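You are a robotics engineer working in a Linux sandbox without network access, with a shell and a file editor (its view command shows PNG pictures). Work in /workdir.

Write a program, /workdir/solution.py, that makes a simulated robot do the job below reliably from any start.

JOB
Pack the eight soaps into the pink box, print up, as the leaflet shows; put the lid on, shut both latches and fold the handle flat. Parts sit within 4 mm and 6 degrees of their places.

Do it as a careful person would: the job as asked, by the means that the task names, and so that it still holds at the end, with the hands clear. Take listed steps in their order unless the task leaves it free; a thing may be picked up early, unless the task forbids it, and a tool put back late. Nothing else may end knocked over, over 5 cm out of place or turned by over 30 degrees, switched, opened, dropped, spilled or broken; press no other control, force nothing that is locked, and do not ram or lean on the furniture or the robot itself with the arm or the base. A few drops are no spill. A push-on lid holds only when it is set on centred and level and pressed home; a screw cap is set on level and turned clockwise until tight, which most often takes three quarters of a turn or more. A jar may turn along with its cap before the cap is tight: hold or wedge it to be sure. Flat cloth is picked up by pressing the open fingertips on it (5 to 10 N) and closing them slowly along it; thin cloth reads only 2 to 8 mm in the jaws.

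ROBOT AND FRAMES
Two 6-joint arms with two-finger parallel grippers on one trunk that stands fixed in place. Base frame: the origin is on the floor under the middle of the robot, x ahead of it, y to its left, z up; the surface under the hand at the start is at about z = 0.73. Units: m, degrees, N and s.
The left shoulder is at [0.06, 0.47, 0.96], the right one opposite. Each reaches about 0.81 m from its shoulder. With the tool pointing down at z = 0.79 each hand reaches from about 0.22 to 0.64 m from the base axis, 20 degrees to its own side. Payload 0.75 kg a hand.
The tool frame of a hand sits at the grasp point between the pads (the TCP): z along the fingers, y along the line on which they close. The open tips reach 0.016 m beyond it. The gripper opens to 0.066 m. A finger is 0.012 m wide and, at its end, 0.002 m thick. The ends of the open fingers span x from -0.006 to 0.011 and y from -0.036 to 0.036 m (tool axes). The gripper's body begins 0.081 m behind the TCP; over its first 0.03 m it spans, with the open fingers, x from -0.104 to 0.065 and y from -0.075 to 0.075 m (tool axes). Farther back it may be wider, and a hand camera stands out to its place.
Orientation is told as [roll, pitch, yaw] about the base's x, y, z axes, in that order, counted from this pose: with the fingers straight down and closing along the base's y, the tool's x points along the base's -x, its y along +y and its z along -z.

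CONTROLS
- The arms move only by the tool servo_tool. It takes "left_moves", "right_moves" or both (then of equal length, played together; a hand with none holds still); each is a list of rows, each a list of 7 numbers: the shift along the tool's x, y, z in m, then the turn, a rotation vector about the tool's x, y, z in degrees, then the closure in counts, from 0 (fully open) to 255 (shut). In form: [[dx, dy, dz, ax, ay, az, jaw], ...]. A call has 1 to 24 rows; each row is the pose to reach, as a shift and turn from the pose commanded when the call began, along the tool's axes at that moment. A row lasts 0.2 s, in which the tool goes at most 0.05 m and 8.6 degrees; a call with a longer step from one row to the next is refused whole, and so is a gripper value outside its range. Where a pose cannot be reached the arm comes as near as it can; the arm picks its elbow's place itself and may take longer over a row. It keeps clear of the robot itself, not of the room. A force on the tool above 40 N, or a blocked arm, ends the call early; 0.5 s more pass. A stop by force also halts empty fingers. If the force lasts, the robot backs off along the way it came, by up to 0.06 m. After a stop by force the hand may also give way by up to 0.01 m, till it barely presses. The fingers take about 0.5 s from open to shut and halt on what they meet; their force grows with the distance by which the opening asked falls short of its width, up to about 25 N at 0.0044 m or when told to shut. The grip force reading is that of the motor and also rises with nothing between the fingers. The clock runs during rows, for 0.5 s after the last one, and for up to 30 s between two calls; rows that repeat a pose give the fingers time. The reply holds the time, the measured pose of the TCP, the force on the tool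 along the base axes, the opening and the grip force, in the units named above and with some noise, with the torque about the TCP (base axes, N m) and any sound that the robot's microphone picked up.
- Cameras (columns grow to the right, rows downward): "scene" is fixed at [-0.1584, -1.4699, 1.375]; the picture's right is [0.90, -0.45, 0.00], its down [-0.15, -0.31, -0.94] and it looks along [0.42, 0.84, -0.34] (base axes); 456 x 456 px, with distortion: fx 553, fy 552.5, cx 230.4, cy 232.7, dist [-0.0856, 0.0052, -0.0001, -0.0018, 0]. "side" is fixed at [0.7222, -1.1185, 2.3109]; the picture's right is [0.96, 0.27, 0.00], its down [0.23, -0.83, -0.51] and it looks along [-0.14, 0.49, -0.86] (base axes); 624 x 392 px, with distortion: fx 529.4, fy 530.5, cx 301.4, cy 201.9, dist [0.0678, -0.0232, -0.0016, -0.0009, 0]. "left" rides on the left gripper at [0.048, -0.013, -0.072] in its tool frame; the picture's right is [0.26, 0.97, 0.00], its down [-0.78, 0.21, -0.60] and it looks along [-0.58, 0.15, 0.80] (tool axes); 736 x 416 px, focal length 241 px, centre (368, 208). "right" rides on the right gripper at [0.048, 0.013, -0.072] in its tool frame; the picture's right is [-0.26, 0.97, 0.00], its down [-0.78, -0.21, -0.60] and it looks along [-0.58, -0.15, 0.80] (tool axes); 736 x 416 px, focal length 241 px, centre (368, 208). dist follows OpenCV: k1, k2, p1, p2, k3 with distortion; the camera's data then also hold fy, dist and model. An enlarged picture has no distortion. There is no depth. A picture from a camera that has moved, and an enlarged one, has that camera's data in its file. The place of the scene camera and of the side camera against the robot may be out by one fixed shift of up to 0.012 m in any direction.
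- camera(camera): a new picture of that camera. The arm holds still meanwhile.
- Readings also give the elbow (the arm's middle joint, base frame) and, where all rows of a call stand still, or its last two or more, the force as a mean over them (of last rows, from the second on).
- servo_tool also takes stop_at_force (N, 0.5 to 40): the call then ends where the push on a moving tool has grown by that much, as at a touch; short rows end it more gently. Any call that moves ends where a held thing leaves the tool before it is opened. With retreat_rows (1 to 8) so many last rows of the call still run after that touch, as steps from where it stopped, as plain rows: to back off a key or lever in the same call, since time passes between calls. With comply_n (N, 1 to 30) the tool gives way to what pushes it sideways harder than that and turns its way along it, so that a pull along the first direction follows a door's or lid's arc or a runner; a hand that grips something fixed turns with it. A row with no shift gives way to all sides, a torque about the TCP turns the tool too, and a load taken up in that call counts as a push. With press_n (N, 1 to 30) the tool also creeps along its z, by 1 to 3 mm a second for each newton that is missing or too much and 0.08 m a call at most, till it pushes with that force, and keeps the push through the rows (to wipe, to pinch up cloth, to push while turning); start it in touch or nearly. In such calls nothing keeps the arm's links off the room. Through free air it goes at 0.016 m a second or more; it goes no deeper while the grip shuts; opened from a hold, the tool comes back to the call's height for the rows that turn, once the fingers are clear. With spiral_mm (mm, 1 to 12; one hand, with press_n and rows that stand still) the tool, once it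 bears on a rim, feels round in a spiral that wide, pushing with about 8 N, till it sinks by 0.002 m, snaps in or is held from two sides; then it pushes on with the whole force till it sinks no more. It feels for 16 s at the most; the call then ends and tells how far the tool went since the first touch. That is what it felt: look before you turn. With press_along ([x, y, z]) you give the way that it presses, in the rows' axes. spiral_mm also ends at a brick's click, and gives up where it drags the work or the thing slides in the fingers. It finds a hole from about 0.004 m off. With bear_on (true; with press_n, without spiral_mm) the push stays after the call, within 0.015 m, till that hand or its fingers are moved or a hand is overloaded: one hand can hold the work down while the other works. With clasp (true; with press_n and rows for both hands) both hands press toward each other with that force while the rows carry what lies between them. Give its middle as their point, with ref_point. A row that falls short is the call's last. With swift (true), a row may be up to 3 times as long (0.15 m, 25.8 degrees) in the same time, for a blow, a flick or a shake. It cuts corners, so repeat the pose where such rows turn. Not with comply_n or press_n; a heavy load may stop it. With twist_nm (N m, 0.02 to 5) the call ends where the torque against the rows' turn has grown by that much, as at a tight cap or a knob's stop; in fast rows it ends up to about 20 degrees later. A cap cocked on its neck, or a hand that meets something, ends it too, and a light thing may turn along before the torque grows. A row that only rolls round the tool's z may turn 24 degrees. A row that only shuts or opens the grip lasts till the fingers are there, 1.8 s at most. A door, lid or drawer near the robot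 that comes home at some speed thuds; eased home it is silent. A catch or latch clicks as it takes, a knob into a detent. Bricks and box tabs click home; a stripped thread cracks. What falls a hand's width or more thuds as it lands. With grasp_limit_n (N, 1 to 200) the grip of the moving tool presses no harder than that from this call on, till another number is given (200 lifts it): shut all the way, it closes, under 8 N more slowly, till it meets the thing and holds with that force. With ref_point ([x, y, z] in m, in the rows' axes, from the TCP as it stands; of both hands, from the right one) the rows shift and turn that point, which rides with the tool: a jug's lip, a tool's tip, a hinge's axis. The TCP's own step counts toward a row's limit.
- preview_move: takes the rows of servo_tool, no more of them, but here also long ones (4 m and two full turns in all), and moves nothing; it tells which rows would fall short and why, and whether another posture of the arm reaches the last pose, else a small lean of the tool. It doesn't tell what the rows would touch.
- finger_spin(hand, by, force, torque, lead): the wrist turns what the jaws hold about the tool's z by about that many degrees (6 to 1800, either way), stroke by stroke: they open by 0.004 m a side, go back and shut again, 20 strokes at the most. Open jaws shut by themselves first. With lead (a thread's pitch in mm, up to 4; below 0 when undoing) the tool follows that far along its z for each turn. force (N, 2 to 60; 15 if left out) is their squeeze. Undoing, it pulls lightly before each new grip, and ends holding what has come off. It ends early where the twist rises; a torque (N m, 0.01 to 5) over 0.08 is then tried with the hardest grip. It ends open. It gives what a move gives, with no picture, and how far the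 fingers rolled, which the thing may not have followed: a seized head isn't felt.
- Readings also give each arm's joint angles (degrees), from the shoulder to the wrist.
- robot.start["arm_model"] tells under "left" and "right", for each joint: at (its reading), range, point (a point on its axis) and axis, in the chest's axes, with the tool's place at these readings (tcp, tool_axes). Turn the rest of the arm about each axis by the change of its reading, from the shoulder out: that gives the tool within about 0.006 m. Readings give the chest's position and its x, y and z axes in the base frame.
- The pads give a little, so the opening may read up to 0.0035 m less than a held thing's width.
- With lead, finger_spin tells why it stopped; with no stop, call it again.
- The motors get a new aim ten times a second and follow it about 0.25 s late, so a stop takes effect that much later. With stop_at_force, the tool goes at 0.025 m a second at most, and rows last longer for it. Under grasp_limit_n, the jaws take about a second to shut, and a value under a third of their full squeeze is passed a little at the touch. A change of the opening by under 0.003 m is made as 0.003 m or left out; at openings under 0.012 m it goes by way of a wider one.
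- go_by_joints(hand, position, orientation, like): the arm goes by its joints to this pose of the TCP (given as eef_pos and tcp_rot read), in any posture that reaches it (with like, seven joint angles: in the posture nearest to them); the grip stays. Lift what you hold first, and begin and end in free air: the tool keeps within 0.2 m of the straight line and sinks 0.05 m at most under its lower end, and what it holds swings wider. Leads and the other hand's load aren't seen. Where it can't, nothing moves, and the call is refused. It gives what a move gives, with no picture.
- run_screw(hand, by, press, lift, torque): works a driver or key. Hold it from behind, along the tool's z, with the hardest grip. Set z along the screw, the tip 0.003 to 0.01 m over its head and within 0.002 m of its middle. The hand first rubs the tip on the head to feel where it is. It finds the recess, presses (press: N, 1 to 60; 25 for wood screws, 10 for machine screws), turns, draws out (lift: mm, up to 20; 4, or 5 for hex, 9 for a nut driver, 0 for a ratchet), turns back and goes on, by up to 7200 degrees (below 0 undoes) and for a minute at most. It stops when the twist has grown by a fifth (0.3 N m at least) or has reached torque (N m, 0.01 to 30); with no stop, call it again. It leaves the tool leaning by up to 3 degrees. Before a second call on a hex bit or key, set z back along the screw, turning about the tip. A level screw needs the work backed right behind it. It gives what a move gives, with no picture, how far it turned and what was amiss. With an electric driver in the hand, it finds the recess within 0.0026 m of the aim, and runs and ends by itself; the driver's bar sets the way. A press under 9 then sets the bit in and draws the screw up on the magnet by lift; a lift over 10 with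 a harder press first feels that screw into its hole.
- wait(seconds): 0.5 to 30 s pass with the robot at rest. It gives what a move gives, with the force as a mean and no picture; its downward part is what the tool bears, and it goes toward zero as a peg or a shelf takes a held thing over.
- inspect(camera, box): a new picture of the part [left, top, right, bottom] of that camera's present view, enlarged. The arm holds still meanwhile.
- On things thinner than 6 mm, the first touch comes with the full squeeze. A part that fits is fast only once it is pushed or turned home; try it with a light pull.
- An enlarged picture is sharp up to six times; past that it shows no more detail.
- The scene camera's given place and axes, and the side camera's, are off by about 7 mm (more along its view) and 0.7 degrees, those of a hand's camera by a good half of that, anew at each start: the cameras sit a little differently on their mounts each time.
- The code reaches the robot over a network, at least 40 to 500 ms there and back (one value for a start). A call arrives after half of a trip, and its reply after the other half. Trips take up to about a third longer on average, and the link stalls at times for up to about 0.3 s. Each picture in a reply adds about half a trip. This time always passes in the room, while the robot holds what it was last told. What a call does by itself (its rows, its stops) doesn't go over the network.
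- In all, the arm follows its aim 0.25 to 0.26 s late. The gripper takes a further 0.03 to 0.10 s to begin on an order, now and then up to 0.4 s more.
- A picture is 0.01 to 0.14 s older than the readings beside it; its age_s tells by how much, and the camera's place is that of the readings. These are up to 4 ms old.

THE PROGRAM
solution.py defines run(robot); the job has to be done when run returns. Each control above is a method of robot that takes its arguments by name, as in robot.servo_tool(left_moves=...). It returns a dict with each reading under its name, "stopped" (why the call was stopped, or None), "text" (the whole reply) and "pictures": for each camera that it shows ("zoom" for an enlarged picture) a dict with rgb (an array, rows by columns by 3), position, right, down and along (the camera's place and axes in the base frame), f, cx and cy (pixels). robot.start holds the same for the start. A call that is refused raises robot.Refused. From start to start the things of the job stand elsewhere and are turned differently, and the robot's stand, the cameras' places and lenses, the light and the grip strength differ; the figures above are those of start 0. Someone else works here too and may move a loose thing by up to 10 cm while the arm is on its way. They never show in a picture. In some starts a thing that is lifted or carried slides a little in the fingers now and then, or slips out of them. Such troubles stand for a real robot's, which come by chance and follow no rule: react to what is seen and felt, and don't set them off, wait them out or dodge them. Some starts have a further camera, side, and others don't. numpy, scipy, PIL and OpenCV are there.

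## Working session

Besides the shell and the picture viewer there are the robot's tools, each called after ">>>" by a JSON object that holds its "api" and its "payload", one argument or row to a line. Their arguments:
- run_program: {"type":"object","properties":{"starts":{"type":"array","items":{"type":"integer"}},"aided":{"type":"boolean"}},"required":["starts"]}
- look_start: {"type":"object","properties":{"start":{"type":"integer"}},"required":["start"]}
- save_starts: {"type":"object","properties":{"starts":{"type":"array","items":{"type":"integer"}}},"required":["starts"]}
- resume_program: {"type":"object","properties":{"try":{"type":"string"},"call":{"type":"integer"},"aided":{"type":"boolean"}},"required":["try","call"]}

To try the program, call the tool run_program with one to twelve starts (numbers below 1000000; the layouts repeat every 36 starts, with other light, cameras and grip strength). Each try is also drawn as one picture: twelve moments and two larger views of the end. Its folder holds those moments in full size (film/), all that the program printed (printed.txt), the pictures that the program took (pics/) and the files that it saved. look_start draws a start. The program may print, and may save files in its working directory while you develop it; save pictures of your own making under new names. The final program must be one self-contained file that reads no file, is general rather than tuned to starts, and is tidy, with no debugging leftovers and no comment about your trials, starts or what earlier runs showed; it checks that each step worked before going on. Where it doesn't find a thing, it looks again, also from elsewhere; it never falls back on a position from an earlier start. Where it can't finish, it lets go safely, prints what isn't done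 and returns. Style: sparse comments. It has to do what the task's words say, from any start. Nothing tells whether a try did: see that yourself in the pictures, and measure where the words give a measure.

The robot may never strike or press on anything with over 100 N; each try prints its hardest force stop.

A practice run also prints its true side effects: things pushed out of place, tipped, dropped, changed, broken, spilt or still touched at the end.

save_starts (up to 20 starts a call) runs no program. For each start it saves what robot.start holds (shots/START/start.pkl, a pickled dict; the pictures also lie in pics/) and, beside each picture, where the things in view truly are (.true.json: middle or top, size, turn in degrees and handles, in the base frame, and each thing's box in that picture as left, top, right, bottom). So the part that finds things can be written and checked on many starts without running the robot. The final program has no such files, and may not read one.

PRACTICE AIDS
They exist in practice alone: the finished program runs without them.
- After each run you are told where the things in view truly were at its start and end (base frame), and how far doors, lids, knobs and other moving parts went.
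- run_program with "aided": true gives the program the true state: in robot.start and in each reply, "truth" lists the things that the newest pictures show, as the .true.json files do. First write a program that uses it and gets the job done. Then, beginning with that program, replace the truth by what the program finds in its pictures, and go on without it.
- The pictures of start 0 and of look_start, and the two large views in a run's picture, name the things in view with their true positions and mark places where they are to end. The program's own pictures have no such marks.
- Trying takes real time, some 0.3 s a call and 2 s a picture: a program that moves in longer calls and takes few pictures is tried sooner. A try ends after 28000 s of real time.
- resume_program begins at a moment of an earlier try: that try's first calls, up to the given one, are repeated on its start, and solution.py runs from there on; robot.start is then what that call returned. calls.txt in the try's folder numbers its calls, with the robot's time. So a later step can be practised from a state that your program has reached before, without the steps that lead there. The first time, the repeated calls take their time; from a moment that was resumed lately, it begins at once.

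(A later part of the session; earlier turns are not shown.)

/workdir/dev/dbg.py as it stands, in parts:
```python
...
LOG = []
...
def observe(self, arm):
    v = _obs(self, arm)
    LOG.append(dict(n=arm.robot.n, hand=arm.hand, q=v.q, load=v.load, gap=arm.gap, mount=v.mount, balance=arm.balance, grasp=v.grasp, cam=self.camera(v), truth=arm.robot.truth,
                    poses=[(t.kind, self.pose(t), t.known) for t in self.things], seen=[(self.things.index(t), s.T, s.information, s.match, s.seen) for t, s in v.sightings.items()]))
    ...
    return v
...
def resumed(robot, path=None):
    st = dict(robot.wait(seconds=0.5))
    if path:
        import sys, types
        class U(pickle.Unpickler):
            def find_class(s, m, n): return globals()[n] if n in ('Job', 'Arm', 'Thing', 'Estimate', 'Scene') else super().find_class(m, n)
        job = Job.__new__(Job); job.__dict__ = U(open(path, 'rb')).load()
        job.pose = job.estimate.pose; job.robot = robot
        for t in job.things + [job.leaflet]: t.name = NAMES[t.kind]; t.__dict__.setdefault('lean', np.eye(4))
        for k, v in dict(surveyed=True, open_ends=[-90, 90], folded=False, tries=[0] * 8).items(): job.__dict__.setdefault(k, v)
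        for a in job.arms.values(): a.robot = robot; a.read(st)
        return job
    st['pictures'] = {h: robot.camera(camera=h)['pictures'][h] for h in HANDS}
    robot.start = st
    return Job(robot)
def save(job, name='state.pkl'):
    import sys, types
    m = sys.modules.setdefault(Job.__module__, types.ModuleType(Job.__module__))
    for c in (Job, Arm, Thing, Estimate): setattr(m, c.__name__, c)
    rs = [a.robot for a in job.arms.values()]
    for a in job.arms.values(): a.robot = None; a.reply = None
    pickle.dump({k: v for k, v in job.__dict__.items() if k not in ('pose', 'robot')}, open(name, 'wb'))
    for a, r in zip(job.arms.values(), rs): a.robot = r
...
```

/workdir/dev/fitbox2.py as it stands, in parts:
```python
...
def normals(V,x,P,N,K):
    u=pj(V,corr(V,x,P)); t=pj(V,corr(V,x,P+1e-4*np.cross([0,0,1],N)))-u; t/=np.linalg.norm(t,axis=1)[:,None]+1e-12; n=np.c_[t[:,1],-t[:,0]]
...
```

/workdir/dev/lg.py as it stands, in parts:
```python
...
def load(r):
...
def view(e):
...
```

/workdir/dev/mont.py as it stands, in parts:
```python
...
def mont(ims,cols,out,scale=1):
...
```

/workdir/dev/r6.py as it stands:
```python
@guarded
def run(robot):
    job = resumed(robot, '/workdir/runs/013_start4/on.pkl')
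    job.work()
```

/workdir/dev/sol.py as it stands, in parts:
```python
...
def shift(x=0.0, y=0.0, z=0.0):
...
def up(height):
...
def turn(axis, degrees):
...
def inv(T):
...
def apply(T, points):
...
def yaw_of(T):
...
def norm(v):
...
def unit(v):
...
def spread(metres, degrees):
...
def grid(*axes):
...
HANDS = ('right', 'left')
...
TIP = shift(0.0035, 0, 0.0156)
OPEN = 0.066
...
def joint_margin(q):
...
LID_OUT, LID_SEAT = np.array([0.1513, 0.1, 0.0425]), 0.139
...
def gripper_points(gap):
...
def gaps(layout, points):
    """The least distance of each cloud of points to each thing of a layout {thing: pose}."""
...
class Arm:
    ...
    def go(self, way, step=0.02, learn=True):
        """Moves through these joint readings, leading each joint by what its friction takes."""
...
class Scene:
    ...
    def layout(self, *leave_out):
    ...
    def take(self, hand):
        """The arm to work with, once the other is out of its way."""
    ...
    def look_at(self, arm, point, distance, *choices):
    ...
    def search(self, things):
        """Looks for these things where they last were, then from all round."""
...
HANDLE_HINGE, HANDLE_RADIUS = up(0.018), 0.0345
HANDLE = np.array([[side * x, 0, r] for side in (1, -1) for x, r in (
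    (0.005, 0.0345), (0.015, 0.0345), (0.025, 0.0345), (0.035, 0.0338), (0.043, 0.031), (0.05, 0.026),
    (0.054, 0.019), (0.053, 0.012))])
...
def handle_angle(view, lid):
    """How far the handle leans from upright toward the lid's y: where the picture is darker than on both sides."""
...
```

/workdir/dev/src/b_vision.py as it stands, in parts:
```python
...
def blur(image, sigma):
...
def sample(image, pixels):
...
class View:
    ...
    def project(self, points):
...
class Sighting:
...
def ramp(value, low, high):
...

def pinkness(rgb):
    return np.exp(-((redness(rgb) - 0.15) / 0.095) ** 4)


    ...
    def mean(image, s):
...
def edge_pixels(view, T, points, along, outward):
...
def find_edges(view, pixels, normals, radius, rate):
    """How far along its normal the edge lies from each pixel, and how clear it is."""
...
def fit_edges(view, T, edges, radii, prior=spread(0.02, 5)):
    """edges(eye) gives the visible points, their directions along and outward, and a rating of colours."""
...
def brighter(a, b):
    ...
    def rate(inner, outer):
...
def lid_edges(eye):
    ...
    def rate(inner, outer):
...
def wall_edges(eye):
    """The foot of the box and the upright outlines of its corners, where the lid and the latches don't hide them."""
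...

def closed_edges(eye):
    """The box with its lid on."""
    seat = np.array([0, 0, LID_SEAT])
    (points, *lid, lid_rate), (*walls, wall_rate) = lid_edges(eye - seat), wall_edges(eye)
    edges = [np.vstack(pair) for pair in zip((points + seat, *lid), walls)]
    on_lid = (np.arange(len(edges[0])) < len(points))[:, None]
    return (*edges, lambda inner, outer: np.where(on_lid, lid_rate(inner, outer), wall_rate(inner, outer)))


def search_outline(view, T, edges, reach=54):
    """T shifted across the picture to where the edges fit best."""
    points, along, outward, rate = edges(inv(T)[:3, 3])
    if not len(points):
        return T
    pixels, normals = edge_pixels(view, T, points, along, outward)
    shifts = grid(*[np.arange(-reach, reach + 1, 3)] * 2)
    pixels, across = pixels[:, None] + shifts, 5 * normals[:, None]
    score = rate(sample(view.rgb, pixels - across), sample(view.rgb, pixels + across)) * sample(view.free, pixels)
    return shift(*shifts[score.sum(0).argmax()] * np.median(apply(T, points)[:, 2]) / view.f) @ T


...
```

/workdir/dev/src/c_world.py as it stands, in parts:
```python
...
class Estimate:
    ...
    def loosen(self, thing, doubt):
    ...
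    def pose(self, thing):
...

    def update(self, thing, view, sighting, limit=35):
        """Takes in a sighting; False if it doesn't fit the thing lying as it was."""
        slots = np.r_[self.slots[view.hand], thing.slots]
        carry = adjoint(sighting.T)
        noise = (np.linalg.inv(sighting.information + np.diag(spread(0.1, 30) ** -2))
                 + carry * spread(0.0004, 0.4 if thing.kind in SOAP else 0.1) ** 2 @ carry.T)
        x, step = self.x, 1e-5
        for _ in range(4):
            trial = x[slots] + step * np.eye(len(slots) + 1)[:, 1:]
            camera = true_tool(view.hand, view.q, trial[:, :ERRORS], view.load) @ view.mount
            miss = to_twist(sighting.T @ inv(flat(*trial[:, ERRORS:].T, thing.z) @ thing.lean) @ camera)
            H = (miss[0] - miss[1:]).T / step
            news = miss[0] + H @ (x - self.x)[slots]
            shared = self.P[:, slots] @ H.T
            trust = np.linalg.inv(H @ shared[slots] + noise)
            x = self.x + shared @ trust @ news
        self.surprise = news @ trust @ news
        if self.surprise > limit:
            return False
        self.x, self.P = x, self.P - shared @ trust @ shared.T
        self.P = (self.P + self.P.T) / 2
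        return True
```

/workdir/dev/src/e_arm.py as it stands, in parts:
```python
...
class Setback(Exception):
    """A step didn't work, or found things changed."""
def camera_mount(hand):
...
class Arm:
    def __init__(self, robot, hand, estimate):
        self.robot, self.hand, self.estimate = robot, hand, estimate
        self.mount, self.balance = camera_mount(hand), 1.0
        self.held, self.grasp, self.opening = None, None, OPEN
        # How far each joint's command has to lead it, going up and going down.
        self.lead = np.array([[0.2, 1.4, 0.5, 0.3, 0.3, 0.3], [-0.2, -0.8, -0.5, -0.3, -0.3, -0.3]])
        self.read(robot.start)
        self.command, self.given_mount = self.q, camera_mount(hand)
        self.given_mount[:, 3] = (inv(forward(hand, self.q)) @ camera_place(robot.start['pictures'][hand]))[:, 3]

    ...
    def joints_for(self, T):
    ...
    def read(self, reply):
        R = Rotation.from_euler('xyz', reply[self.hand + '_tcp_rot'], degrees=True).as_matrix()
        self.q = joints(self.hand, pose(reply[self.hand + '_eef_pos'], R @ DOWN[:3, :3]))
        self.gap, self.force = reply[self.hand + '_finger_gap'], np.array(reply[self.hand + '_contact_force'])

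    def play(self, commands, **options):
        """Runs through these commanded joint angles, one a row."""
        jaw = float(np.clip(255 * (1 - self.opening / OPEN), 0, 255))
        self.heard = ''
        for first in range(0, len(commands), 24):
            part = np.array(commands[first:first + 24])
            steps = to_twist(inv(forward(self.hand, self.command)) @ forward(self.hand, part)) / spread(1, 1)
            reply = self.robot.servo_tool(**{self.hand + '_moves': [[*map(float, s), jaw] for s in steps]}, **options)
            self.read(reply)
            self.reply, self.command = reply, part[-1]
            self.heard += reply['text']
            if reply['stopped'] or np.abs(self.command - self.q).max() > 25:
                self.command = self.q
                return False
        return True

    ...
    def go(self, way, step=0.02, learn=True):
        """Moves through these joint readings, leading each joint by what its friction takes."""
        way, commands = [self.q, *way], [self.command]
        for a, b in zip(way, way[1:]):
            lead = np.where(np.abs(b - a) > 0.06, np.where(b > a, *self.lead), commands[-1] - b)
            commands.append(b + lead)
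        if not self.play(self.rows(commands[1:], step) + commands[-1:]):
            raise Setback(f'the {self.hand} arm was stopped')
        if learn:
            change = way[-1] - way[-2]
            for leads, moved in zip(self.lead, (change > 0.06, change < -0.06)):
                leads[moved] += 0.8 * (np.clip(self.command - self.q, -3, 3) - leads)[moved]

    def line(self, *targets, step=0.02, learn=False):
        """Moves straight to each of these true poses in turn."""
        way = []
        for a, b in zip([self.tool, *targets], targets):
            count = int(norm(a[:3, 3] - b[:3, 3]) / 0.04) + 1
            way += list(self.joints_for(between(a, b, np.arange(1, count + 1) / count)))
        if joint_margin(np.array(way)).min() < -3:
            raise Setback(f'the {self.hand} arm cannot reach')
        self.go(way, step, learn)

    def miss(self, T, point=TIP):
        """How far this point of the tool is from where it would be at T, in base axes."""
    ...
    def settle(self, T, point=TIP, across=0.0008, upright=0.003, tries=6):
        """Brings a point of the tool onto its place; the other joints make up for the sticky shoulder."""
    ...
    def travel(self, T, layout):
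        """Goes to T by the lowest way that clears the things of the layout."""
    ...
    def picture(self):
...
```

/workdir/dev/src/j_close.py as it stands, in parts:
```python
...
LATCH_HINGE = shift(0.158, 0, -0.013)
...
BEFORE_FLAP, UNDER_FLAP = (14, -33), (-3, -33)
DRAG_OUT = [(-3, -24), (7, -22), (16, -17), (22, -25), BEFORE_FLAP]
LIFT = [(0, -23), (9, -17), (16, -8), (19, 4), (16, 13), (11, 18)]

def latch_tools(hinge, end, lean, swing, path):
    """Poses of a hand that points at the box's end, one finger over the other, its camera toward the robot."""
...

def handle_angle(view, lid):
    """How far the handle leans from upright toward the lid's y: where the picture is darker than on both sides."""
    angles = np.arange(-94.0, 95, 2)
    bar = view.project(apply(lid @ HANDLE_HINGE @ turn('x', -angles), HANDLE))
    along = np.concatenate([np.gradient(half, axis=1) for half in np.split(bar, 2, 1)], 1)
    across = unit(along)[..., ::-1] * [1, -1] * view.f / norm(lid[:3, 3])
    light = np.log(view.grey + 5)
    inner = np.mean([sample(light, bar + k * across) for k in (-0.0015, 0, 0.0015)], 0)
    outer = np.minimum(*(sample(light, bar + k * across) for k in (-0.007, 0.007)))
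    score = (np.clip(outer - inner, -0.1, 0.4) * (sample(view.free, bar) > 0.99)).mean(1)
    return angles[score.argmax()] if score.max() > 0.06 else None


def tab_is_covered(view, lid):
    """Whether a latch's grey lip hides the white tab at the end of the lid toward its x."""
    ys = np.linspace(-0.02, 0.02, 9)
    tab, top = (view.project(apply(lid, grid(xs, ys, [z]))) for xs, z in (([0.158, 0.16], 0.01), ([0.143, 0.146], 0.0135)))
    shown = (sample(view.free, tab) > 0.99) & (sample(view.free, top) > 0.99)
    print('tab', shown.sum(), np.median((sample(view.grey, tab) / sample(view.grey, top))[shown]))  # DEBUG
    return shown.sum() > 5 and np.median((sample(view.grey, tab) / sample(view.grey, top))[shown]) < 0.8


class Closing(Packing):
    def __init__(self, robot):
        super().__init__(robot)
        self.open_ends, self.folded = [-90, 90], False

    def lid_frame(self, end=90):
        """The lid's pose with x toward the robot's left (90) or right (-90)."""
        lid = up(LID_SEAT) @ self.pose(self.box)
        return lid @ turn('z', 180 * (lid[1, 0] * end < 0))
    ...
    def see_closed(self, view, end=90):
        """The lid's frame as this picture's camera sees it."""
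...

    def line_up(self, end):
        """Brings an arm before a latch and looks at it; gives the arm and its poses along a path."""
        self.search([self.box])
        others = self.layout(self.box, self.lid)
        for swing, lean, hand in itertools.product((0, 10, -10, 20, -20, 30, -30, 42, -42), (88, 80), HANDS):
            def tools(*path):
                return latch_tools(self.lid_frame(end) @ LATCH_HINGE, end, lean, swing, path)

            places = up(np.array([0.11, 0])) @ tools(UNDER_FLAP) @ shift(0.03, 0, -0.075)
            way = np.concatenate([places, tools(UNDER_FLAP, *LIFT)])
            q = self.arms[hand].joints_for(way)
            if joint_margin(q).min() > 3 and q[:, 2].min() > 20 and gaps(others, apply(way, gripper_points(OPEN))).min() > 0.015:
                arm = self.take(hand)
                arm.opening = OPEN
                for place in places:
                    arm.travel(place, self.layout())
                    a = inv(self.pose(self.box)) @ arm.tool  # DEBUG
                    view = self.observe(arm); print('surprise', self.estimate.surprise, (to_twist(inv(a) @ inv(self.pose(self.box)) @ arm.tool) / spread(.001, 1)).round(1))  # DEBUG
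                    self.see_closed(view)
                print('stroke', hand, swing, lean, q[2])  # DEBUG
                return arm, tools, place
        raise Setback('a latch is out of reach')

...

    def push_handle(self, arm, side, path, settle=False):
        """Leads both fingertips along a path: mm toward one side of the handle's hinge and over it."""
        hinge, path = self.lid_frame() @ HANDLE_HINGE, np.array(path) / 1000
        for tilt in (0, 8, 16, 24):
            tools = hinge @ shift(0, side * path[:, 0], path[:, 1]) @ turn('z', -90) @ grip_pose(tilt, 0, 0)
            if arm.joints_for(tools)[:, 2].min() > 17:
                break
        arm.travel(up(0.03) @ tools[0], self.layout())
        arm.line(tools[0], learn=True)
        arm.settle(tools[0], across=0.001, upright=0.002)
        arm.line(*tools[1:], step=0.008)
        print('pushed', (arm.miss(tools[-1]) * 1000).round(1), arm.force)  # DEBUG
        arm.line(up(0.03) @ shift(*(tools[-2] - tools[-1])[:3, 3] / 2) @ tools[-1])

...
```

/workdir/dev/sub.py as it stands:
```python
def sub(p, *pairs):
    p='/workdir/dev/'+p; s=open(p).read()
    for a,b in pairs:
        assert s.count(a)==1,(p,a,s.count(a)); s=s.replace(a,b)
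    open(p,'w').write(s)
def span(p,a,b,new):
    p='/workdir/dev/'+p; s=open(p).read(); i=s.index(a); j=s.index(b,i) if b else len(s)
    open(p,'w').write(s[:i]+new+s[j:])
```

View /workdir/pics/m.png

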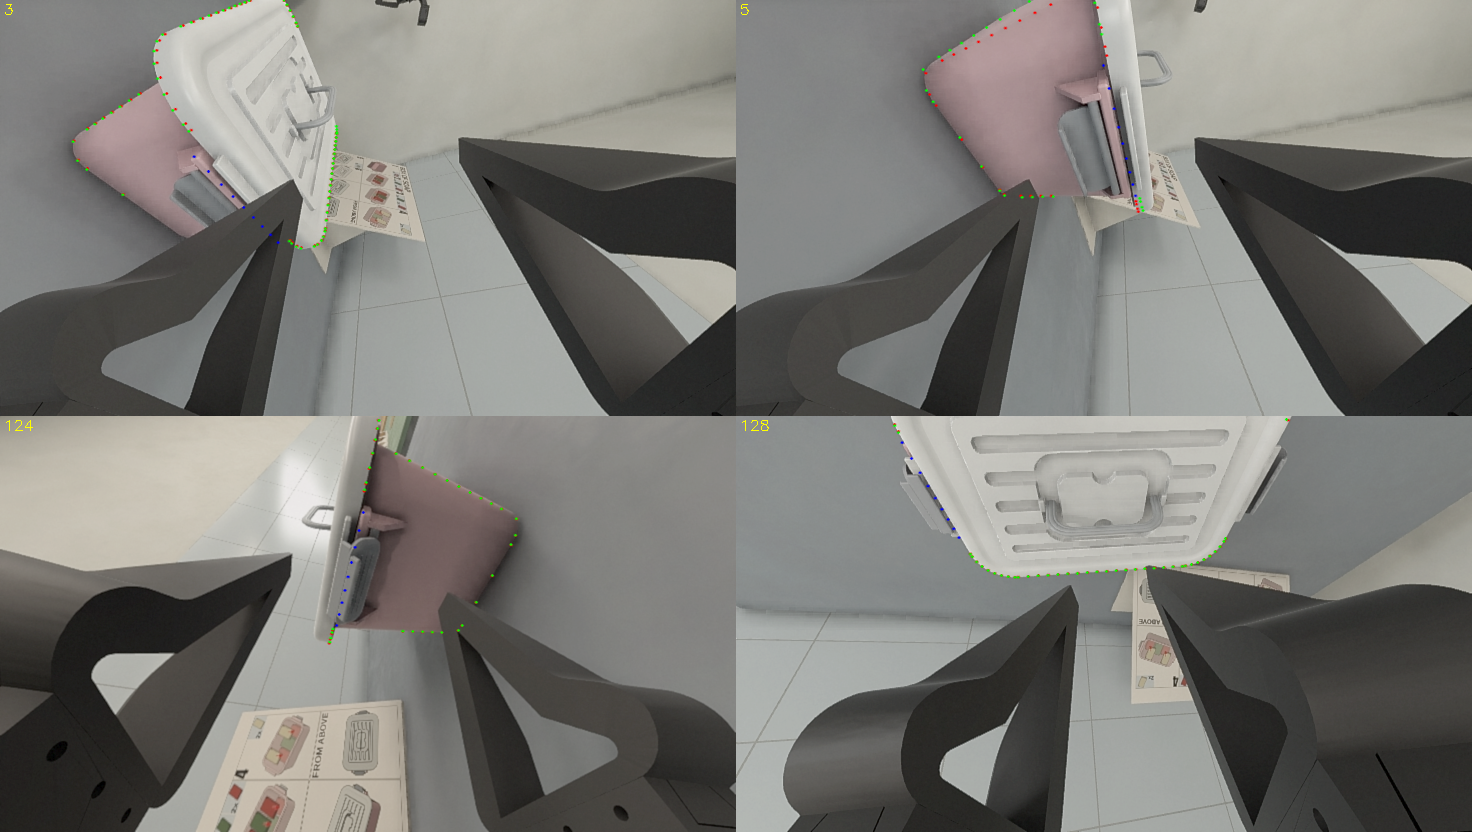

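```bash
cd /workdir/dev && python t22.py 019 5 14 53 56 68 71
```

```text
5 0.5 [ 7.8 -5.7 -0.5 -0.2  2.4 -1.3] eye [ 0.2934 -0.0875  0.1533]
53 0.95 [ 0.1  0.4 -0.  -0.1 -0.   0.2] eye [0.3182 0.0607 0.2428]
56 0.78 [ 0.2  0.6 -0.2 -0.1  0.2  0.6] eye [0.3191 0.0656 0.1447]
```

View /workdir/pics/m.png

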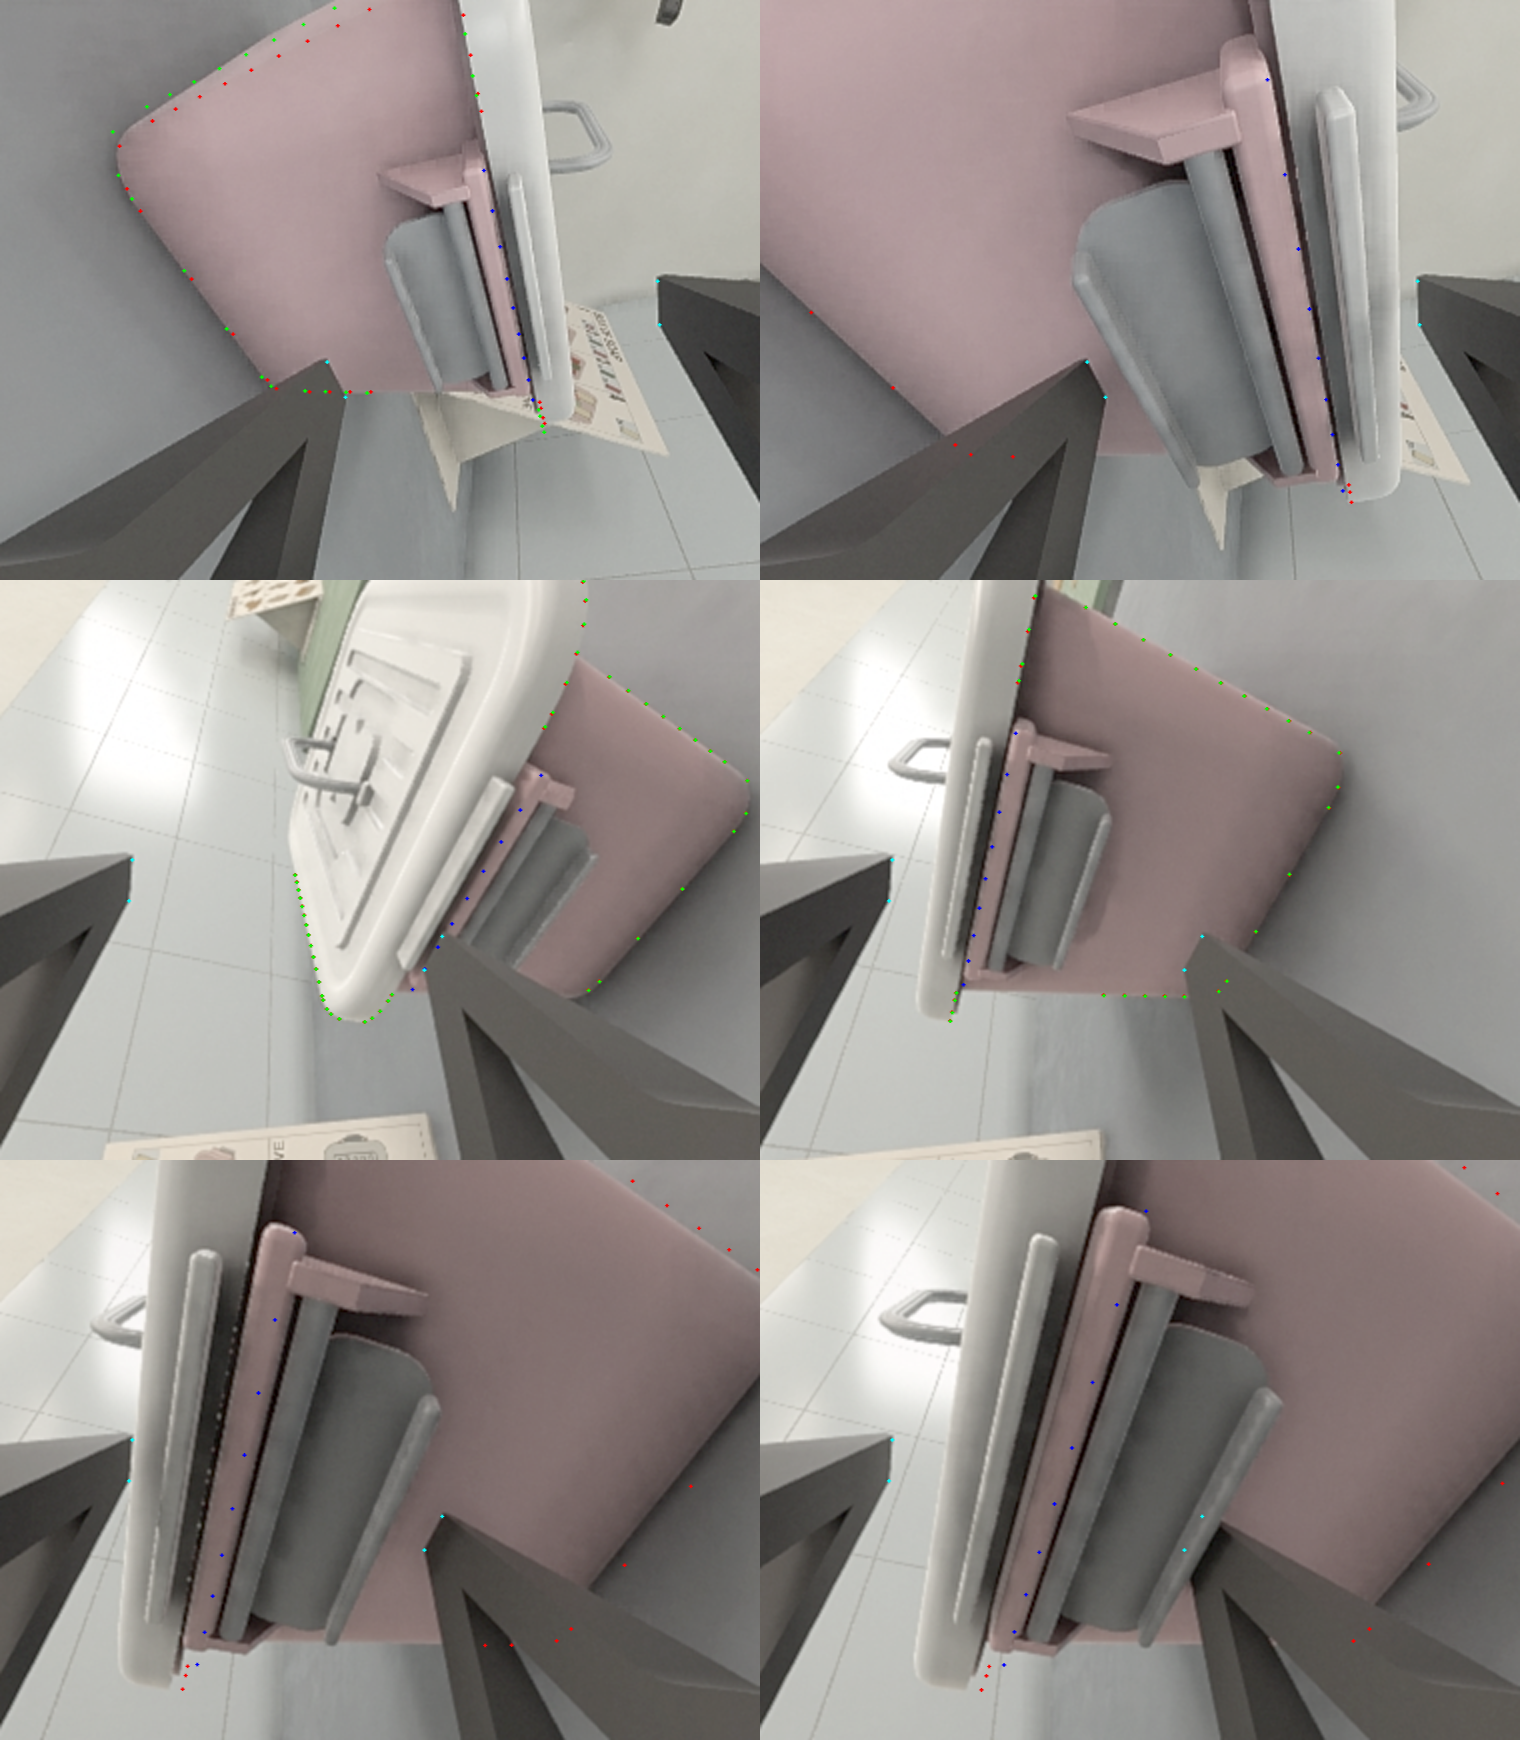

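```bash
cd /workdir/dev && cat > t23.py <<'EOF'
from lg import *
L=load('019')
for n in (5,9,11,14,16,24,27,43,56,61,64,68):
    e=L[n]; v=view(e); B=e['poses'][0][1]; B=B@turn('z',180*((B[1,0]>0)!=(e['hand']=='left'))); T=inv(e['cam'])@B
    out=[]
    for z,sg in((.137,1),(.1305,-1)):
        p=grid([.1595],np.linspace(-.04,.04,5),[z]); al=p*0+[0,1,0]; o=p*0+[0,0,sg]
        px,nr=edge_pixels(v,T,p,al,o); off,cl=find_edges(v,px,nr,14,pink_edge)
        mm=np.abs(((v.project(apply(T,p+o*.001))-px)*nr).sum(1)); out.append(((z*1000+sg*off/mm).round(1),cl.min().round(2)))
    print(n,e['hand'][0],(inv(T)[:3,3]*1000).round(),*[x for o in out for x in o])
EOF
python t23.py; python - <<'EOF'
import pickle,numpy as np
np.set_printoptions(suppress=True,precision=1,linewidth=170)
G=pickle.load(open('/workdir/runs/019_start4/go.pkl','rb'))
for g in G:
    w=np.vstack([g['q0'],g['way']]); d=w[-1]-w[-2]
    if np.abs(w[-1]-w[0]).max()>8: print(g['n'],g['hand'][0],g['q'].round(),''.join('+' if x>.06 else '-' if x<-.06 else '0' for x in d),g['command']-g['q'],'miss',g['q']-w[-1])
EOF
```

```text
5 r [300. -96. 147.] [138.9 137.4 137.3 137.1 138.4] 0.48 [137.7 128.7 128.6 128.5 136.7] 0.13
9 r [246. -63. 130.] [138.  137.9 137.8 136.9 136.6] 0.37 [129.  130.  129.8 129.9 133.7] 0.1
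11 r [248. -64. 137.] [138.7 138.5 138.4 137.  138.1] 0.51 [129.3 129.1 129.  128.9 136.9] 0.1
14 r [231. -62. 137.] [137.4 138.5 138.3 138.2 138.1] 0.59 [129.3 129.2 129.1 129.  131.2] 0.09
16 r [231. -62. 145.] [139.9 139.7 139.6 131.  139.3] 0.17 [129.9 129.8 129.7 129.5 131.3] 0.07
24 r [249. -63. 140.] [139.7 139.6 139.5 139.3 139.2] 0.54 [130.  129.9 129.8 129.7 132. ] 0.06
27 r [231. -62. 138.] [138.7 138.7 138.4 138.2 138.2] 0.42 [129.3 129.1 129.  128.9 131. ] 0.13
43 r [ 295. -101.  141.] [138.8 137.7 143.8 146.1 138.5] 0.0 [129.  123.  122.9 122.3 129.2] 0.0
56 l [319.  68. 144.] [139.2 137.9 137.9 137.9 137.9] 0.39 [137.6 129.1 129.2 129.2 129.4] 0.14
61 l [265.  46. 131.] [140.5 140.7 140.9 140.8 139.5] 0.38 [138.1 132.3 132.3 131.3 133.1] 0.01
64 l [262.  46. 140.] [141.7 140.4 141.5 141.5 140.4] 0.31 [130.  132.3 132.3 132.3 134.6] 0.08
68 l [245.  47. 142.] [142.7 134.8 134.8 134.8 141.2] 0.11 [135.1 133.5 133.6 133.5 126.6] 0.03
2 r [-28.  36.  69.  74. 116. -32.] --+++- [-0.2  0.8  1.8 -0.3 -0.1 -1.3] miss [ 0.2 -0.8 -1.2  0.4  0.7  1.8]
4 r [-29.  21.  63.  69. 113. -45.] ------ [-0.4  0.7  1.  -0.9 -0.5 -0.8] miss [ 0.3 -0.1 -1.8  0.6 -0.  -0.1]
44 r [-22. 104. 108.   5.  84. -19.] +++--+ [ 1.4  1.8  0.8 -1.1  0.   1.6] miss [-1.2  1.2  1.   0.7 -0.7 -2.3]
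45 l [ -48.   46.   91. -140.   46.   58.] -----+ [-0.4 -0.6 -0.3 -0.9  0.5  0.4] miss [ 0.3  0.6  0.7  0.7 -1.2  0. ]
47 l [-12. 100. 105.  -0.  85.  -6.] +++++- [ 0.   1.2  1.4  0.3 -0.6 -0.2] miss [ 0.3 -0.2 -0.8 -0.4  0.7  0.2]
48 r [ 29.  43.  23.  -1. 120. -21.] +---+- [ 0.8 -0.8 -1.4 -0.1  0.6  0.6] miss [ 0.4  1.5  2.7 -0.8 -0.8 -1.5]
50 r [-22. 103. 108.   4.  85. -17.] -+++-+ [ 1.3  1.4  0.5 -0.6 -0.1  1.6] miss [-1.4  0.6  0.5  0.5 -0.  -0.4]
51 l [ -48.   46.   91. -140.   48.   58.] -----+ [-0.4 -0.4 -0.3 -0.7  0.4  0.2] miss [ 0.  -0.1  0.1 -0.  -0.1  0.2]
54 l [ -48.   30.   88. -144.   60.   68.] ----++ [-0.5 -0.5  0.  -1.1  1.2  0.5] miss [ 0.1  0.1 -0.3  0.3 -1.6 -0.2]
57 l [ -49.   21.   71. -142.   55.   63.] ---+-- [-0.5 -0.3  0.2 -0.9  0.5  0.4] miss [ 0.  -0.2 -0.2  1.1 -0.1 -0.6]
122 l [ -49.   30.   88. -145.   62.   69.] --+-++ [-0.4 -0.6  0.7 -0.7  1.3  0.4] miss [-0.7  0.4 -0.  -0.4 -0.2  0. ]
125 l [-14. 102. 105.  -0.  87.  -5.] +++++- [ 0.1  1.   0.6  0.3  0.6 -0.3] miss [-0.5  1.2  0.1 -1.2  0.5  1. ]
126 r [22. 89. 93.  6. 63. -1.] +--+-+ [ 1.  -0.3 -0.8 -0.4 -0.   0.8] miss [-0.1 -0.2 -0.1 -0.1 -0.1  0.7]
139 r [-20. 102. 106.   4.  85. -15.] -++-+- [ 0.7  1.3  0.4 -0.8  0.6  0.7] miss [ 0.3 -0.  -0.1  0.2 -0.6  0.2]
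```

```bash
cd /workdir/dev && cat > t24.py <<'EOF'
from lg import *
ims=[]
for r,n in (('019',128),('016',24),('018',6),('019',3)):
    e=load(r)[n]; v=view(e); B=e['poses'][0][1] if r!='016' else up(-.139)@e['poses'][1][1]; B=B@turn('z',180*(B[1,0]<0)); T=inv(e['cam'])@B
    s=fit_edges(v,T,closed_edges,(12,8,6,4,3,3),spread(.004,.5)); lid=s.T@up(LID_SEAT)
    c=v.project(apply(lid,[[0,0,.03]]))[0].astype(int); k=4; x0,y0=max(c[0]-92,0),max(c[1]-55,0)
    crop=lambda a: cv2.resize(a[y0:y0+110,x0:x0+184],None,fx=k,fy=k,interpolation=cv2.INTER_CUBIC)
    i=crop(cv2.imread(e['file']))
    for a,col in((-9,(0,255,0)),(-90,(255,0,0)),(90,(0,0,255))):
        for u in (v.project(apply(lid@HANDLE_HINGE@turn('x',-a),HANDLE))-[x0,y0])*k: cv2.circle(i,tuple(np.round((u-.5)*16).astype(int)),24,col,-1,cv2.LINE_AA,4)
    y=(v.rgb[...,2]-v.rgb[...,0])/(v.rgb[...,2]+v.rgb[...,0]+10)
    ims+= [i,crop(cv2.cvtColor(np.clip(128+y*3000,0,255).astype(np.uint8),cv2.COLOR_GRAY2BGR))]
    print(r,n,handle_angle(v,lid),inv(lid)[:3,3])
mont(ims,2,'/workdir/pics/m.png',1)
EOF
python t24.py
```

```text
019 128 None [-0.0228  0.1336  0.2398]
016 24 -14.0 [-0.1354  0.0645  0.2803]
018 6 None [-0.0064  0.1057  0.2596]
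019 3 -10.0 [-0.2868  0.0954  0.1182]
```

View /workdir/pics/m.png

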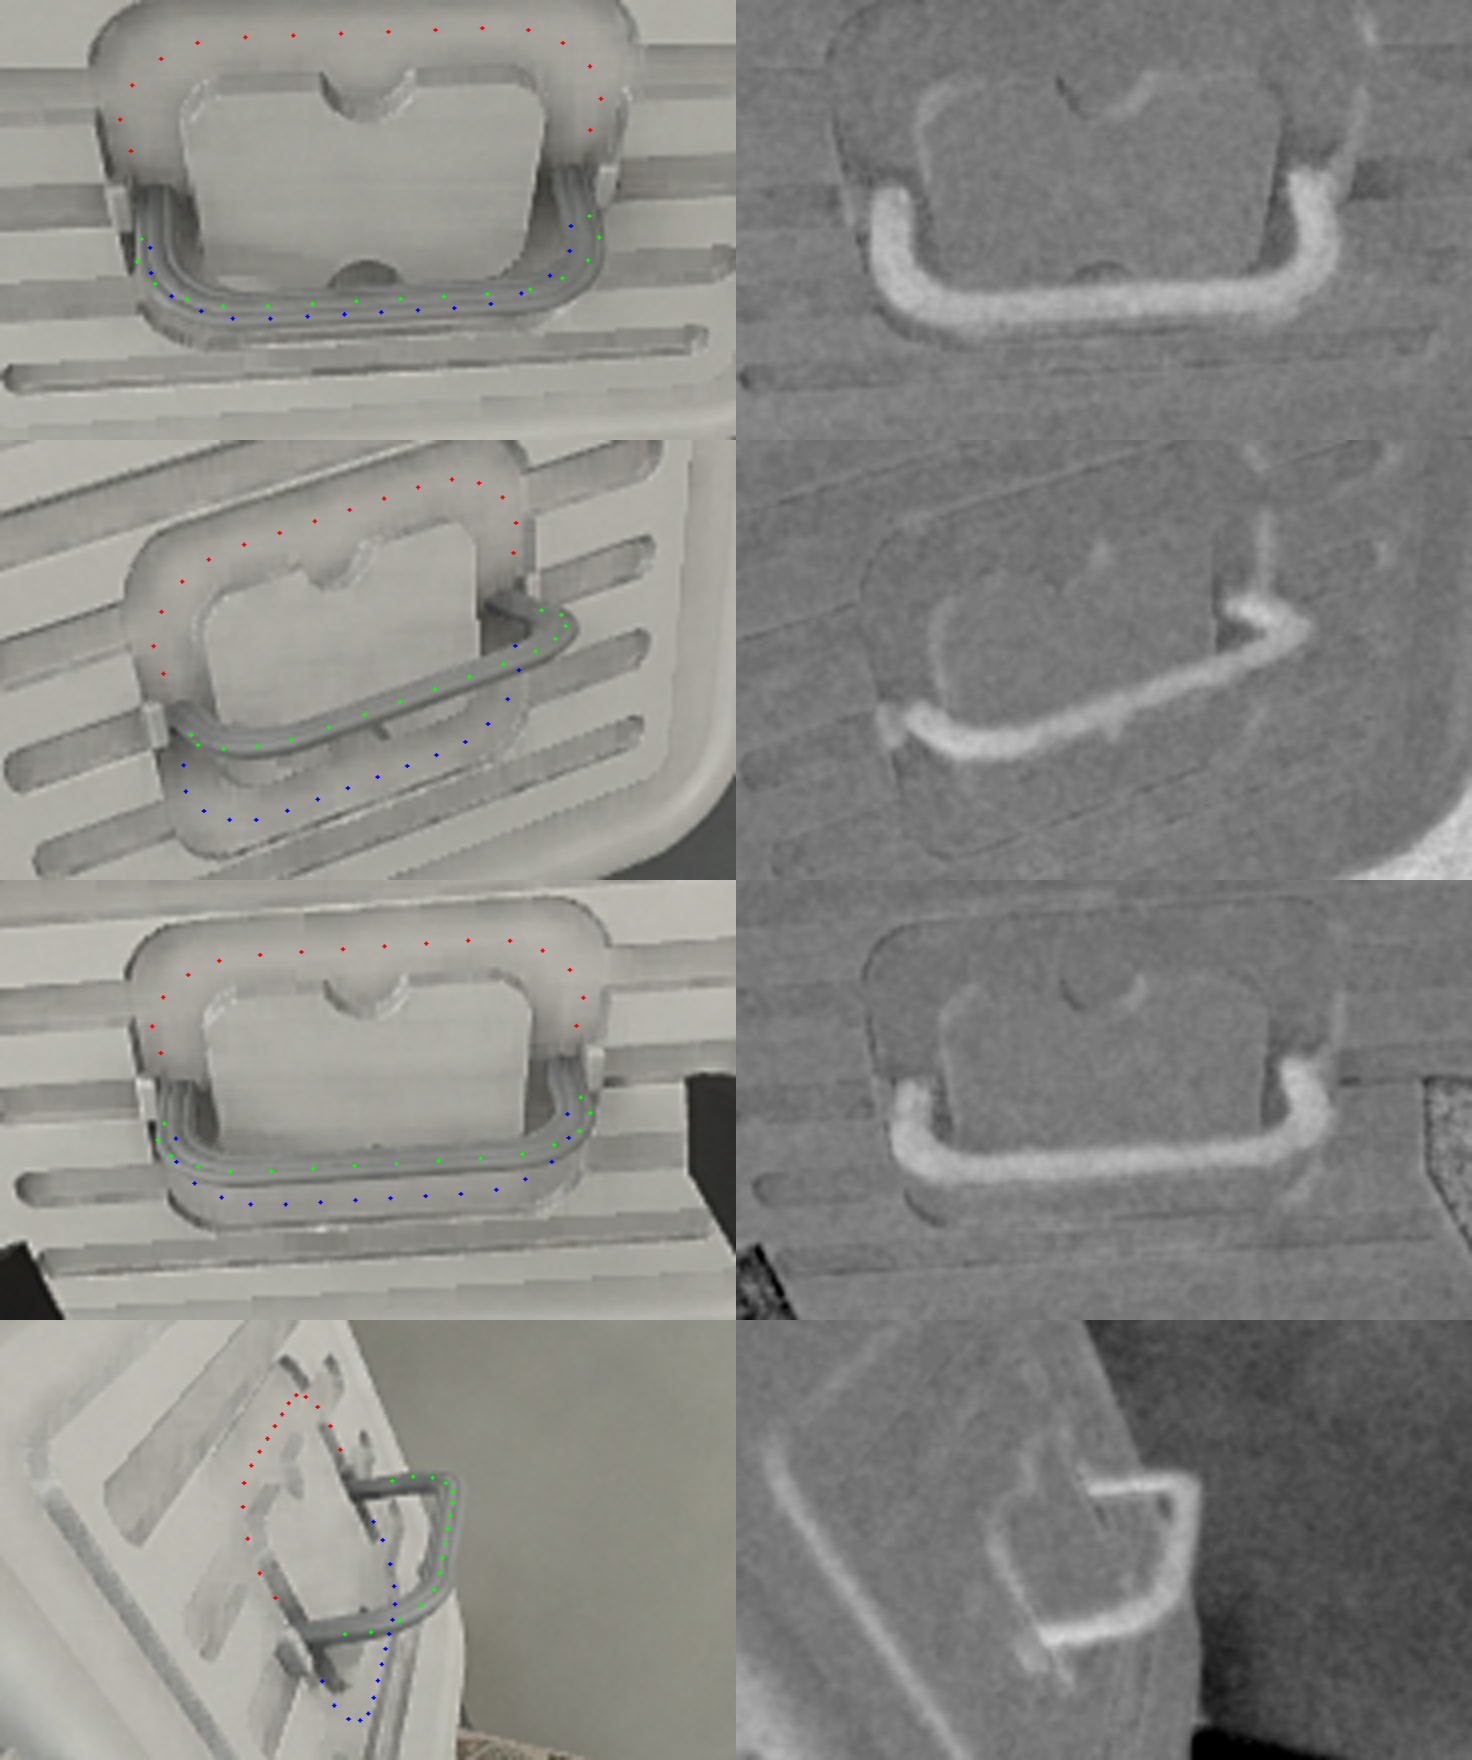

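```bash
cd /workdir/dev && python - <<'EOF'
from sub import *
span('src/b_vision.py',"def closed_edges","def search_outline",'''def bracket_edges(eye):
    """The dark gaps over and under the bar that carries a latch, which show from about its own height."""
    points = grid([np.sign(eye[0]) * 0.1595], np.linspace(-0.03, 0.03, 8) if eye[2] < 0.16 else [], [0.1292, 0.138])
    return (points, np.zeros_like(points) + [0, 1, 0], (points - [0, 0, 0.134]) * [0, 0, 1],
            lambda inner, outer: pinkness(inner) * ramp(brighter(inner, outer), 0, 0.3))


def closed_edges(eye):
    """The box with its lid on."""
    seat = np.array([0, 0, LID_SEAT])
    points, *rest = lid_edges(eye - seat)
    *edges, rates = zip((points + seat, *rest), wall_edges(eye), bracket_edges(eye))
    part = np.repeat([0, 1, 2], [len(points) for points in edges[0]])[:, None]
    return (*map(np.vstack, edges), lambda inner, outer: np.choose(part, [rate(inner, outer) for rate in rates]))


''')
sub('src/b_vision.py',("def pinkness(rgb):","""def blueness(rgb):
    return (rgb[..., 2] - rgb[..., 0]) / (rgb[..., 2] + rgb[..., 0] + 10)


def pinkness(rgb):"""),
("pixels[:, None] + shifts, 5 * normals[:, None]","pixels[:, None] + shifts, 3 * normals[:, None]"),
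("np.arange(-reach, reach + 1, 3)","np.arange(-reach, reach + 1, 2)"))
sub('src/c_world.py',("    def update(self, thing","""    def doubt_arm(self, hand, doubt):
        slots = self.slots[hand][-6:]
        self.P[slots, slots] += doubt ** 2

    def update(self, thing"""))
span('src/e_arm.py',"        if learn:\n","    def line(",'''        if learn:
            change = way[-1] - way[-2]
            correction = 0.8 * (np.clip(self.command - self.q, -4, 4) - np.where(change > 0, *self.lead))
            used = np.array([change > 0.06, change < -0.06])
            # Far from where they were learnt, both leads of a joint are off alike.
            self.lead += correction * (used | (used.any(0) & (np.abs(self.q - self.learnt_at).max() > 12)))
            self.learnt_at = self.q

''')
sub('src/e_arm.py',("        self.command, self.given_mount = self.q, camera_mount(hand)","        self.command, self.learnt_at, self.given_mount = self.q, self.q, camera_mount(hand)"),
("        self.heard = ''\n",""),("            self.reply, self.command = reply, part[-1]\n            self.heard += reply['text']\n","            self.command = part[-1]\n"),
("self.gap, self.force = reply[self.hand + '_finger_gap'], np.array(reply[self.hand + '_contact_force'])","""self.gap, self.clicked = reply[self.hand + '_finger_gap'], self.clicked or 'click' in reply.get('text', '')
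        self.force = np.array(reply[self.hand + '_contact_force'])  # DEBUG"""),
("self.held, self.grasp, self.opening = None, None, OPEN","self.held, self.grasp, self.opening, self.clicked = None, None, OPEN, False"))
sub('dbg.py',("a.robot = robot; a.read(st)","a.robot = robot; a.clicked = False; a.read(st); a.__dict__.setdefault('learnt_at', a.q)"),("a.robot = None; a.reply = None","a.robot = None"))
span('src/j_close.py',"def handle_angle","class Closing",'''def handle_angle(view, lid):
    """How far the handle leans from upright toward the lid's y: where the picture is bluer than on both sides."""
    angles = np.arange(-94.0, 95)
    bar = view.project(apply(lid @ HANDLE_HINGE @ turn('x', -angles), HANDLE))
    along = np.concatenate([np.gradient(half, axis=1) for half in np.split(bar, 2, 1)], 1)
    across = unit(along)[..., ::-1] * [1, -1] * view.f / norm(lid[:3, 3])
    blue = blur(blueness(view.rgb), 0.8)
    inner = np.mean([sample(blue, bar + k * across) for k in (-0.0015, 0, 0.0015)], 0)
    outer = np.mean([sample(blue, bar + k * across) for k in (-0.007, 0.007)], 0)
    score = (np.clip(inner - outer, -0.01, 0.04) * (sample(view.free, bar) > 0.99)).mean(1)
    print('handle score', score.max().round(4))  # DEBUG
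    return angles[score.argmax()] if score.max() > 0.01 else None


def latch_looks_shut(view, lid):
    """Whether the grey lip of the latch toward the lid's x reaches in over the lid's white tab."""
    ys = np.linspace(-0.022, 0.022, 12)
    lip, white = (view.project(apply(lid @ LATCH_HINGE, grid(xs, ys, [0.0275]))) for xs in ([0, 0.0015], [-0.007, -0.009]))
    shown = (sample(view.free, lip) > 0.99) & (sample(view.free, white) > 0.99)
    print('lip', shown.sum(), np.median(brighter(sample(view.rgb, white), sample(view.rgb, lip))[shown]).round(3), np.median((blueness(sample(view.rgb, lip)) - blueness(sample(view.rgb, white)))[shown]).round(3))  # DEBUG
    return shown.sum() > 5 and np.median(brighter(sample(view.rgb, white), sample(view.rgb, lip))[shown]) > 0.13


''')
span('src/j_close.py',"    def line_up","    def push_handle",'''    def look_close(self, arm):
        """The arm's errors are little known where it points level, so each picture may shift it."""
        self.estimate.doubt_arm(arm.hand, spread(0.003, 0.4))
        a = inv(self.pose(self.box)) @ arm.tool @ TIP  # DEBUG
        view = self.observe(arm)
        print('surprise', round(self.estimate.surprise), ((inv(self.pose(self.box)) @ arm.tool @ TIP - a)[:3, 3] * 1000).round(1))  # DEBUG
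        return view

    def line_up(self, end):
        """Brings an arm before a latch; gives the arm, its poses along a path and a place to look from."""
        self.search([self.box])
        others = self.layout(self.box, self.lid)
        for swing, lean, hand in itertools.product((0, 10, -10, 20, -20, 30, -30, 42, -42), (88, 80), HANDS):
            def tools(*path):
                return latch_tools(self.lid_frame(end) @ LATCH_HINGE, end, lean, swing, path)

            def place(height):
                return up(height) @ tools(UNDER_FLAP)[0] @ shift(0.03, 0, -0.075)

            way = np.concatenate([[place(0.11), place(0)], tools(UNDER_FLAP, *LIFT)])
            q = self.arms[hand].joints_for(way)
            if joint_margin(q).min() > 3 and q[:, 2].min() > 20 and gaps(others, apply(way, gripper_points(OPEN))).min() > 0.015:
                arm = self.take(hand)
                arm.opening = OPEN
                for height in (0.11, 0):
                    arm.travel(place(height), self.layout())
                    self.see_closed(self.look_close(arm))
                print('stroke', hand, swing, lean, q[2])  # DEBUG
                return arm, tools, place(0.11)
        raise Setback('a latch is out of reach')

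    def stroke_latch(self, end):
        """Gives whether the latch clicked, and whether it looks shut."""
        arm, tools, place = self.line_up(end)
        def say(tag, p):  # DEBUG
            LOG.append(dict(n=arm.robot.n + 1, hand=arm.hand, cam=arm.tool @ arm.mount, mount=arm.mount, gap=arm.gap, q=arm.q, load=0, balance=arm.balance, poses=[(0, self.pose(self.box))]))  # DEBUG
            arm.picture(); print(tag, p, (self.lid_frame(end)[:3, :3].T @ arm.miss(tools(p)[0]) * 1000).round(1), arm.force, (arm.command - arm.q).round(1), angles(arm))  # DEBUG
        for point in ((24, -44), (20, -24), BEFORE_FLAP):
            arm.line(*tools(point), learn=True)
        self.look_close(arm)
        arm.clicked = False
        for way in (DRAG_OUT, LIFT):
            for point in (BEFORE_FLAP, UNDER_FLAP):
                arm.settle(tools(point)[0], across=0.002, upright=0.002, tries=3)
                say('at', point)  # DEBUG
            for point in way:
                arm.line(*tools(point), step=0.008)
                say('at', point)  # DEBUG
                if arm.clicked or norm(arm.miss(tools(point)[0])) > 0.009:
                    break
        arm.line(shift(*0.025 * self.lid_frame(end)[:3, 0]) @ arm.tool, place)
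        self.estimate.loosen(self.box, (0.003, 0.003, 1))
        shut = latch_looks_shut(view := self.look_close(arm), self.see_closed(view, end))
        print('latch', arm.clicked, shut, angles(arm))  # DEBUG
        return arm.clicked, shut

    def shut_latch(self):
        clicked, shut = self.stroke_latch(self.open_ends[0])
        if not (shut and (clicked or self.stroke_latch(self.open_ends[0])[1])):
            raise Setback('a latch has not shut')
        self.open_ends.pop(0)

    def see_handle(self):
        self.search([self.box])
        arm, lid = self.take('right'), self.lid_frame()
        arm.opening = 0.03
        view = self.look_at(arm, lid[:3, 3] + [0, 0, 0.02], 0.28, yaw_of(lid) - np.array([40, 50]), (36, 28), (0, -0.45, 1))
        angle = handle_angle(view, self.see_closed(view))
        print('handle', angle, angles(arm))  # DEBUG
        if angle is None:
            raise Setback('the handle is not seen')
        return arm, angle

''')
sub('src/j_close.py',("(16, 13), (11, 18)]","(16, 13), (11, 18), (6, 18), (1, 18), (-4, 18)]"))
EOF
cd ..; python dev/build.py dev/dbg.py dev/r6.py; cd dev;  python t22.py 019 5 9 14 56 61 64 68 124; python t24.py
```

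```text
5 0.86 [-13.7   2.   -1.1  -0.4  -4.3  -0.1] eye [ 0.3153 -0.098   0.136 ]
9 0.87 [-15.8  -2.6   0.6  -0.2  -5.4  -0.7] eye [ 0.262  -0.0592  0.1191]
14 0.69 [-23.  -14.5  -0.4  -0.2   2.4  -0.9] eye [ 0.2541 -0.0457  0.1409]
56 0.7 [-1.8  1.2 -0.1 -0.1 -0.6  1.1] eye [0.322  0.0634 0.1425]
61 0.71 [-5.8  1.1  3.   0.3 -1.8  1.7] eye [0.2717 0.0414 0.1243]
64 0.69 [-18.2   4.2   2.7  -0.9  -5.4   1.3] eye [0.2821 0.0393 0.1262]
124 0.5 [-0.8  3.1 -0.1 -0.1 -0.3  1.6] eye [0.3279 0.0703 0.1472]
handle score 0.013
019 128 -94.0 [-0.0228  0.1336  0.2398]
handle score 0.0108
016 24 -8.0 [-0.1354  0.0645  0.2803]
handle score 0.0124
018 6 -7.0 [-0.0064  0.1057  0.2596]
handle score 0.0181
019 3 -10.0 [-0.2868  0.0954  0.1182]
```

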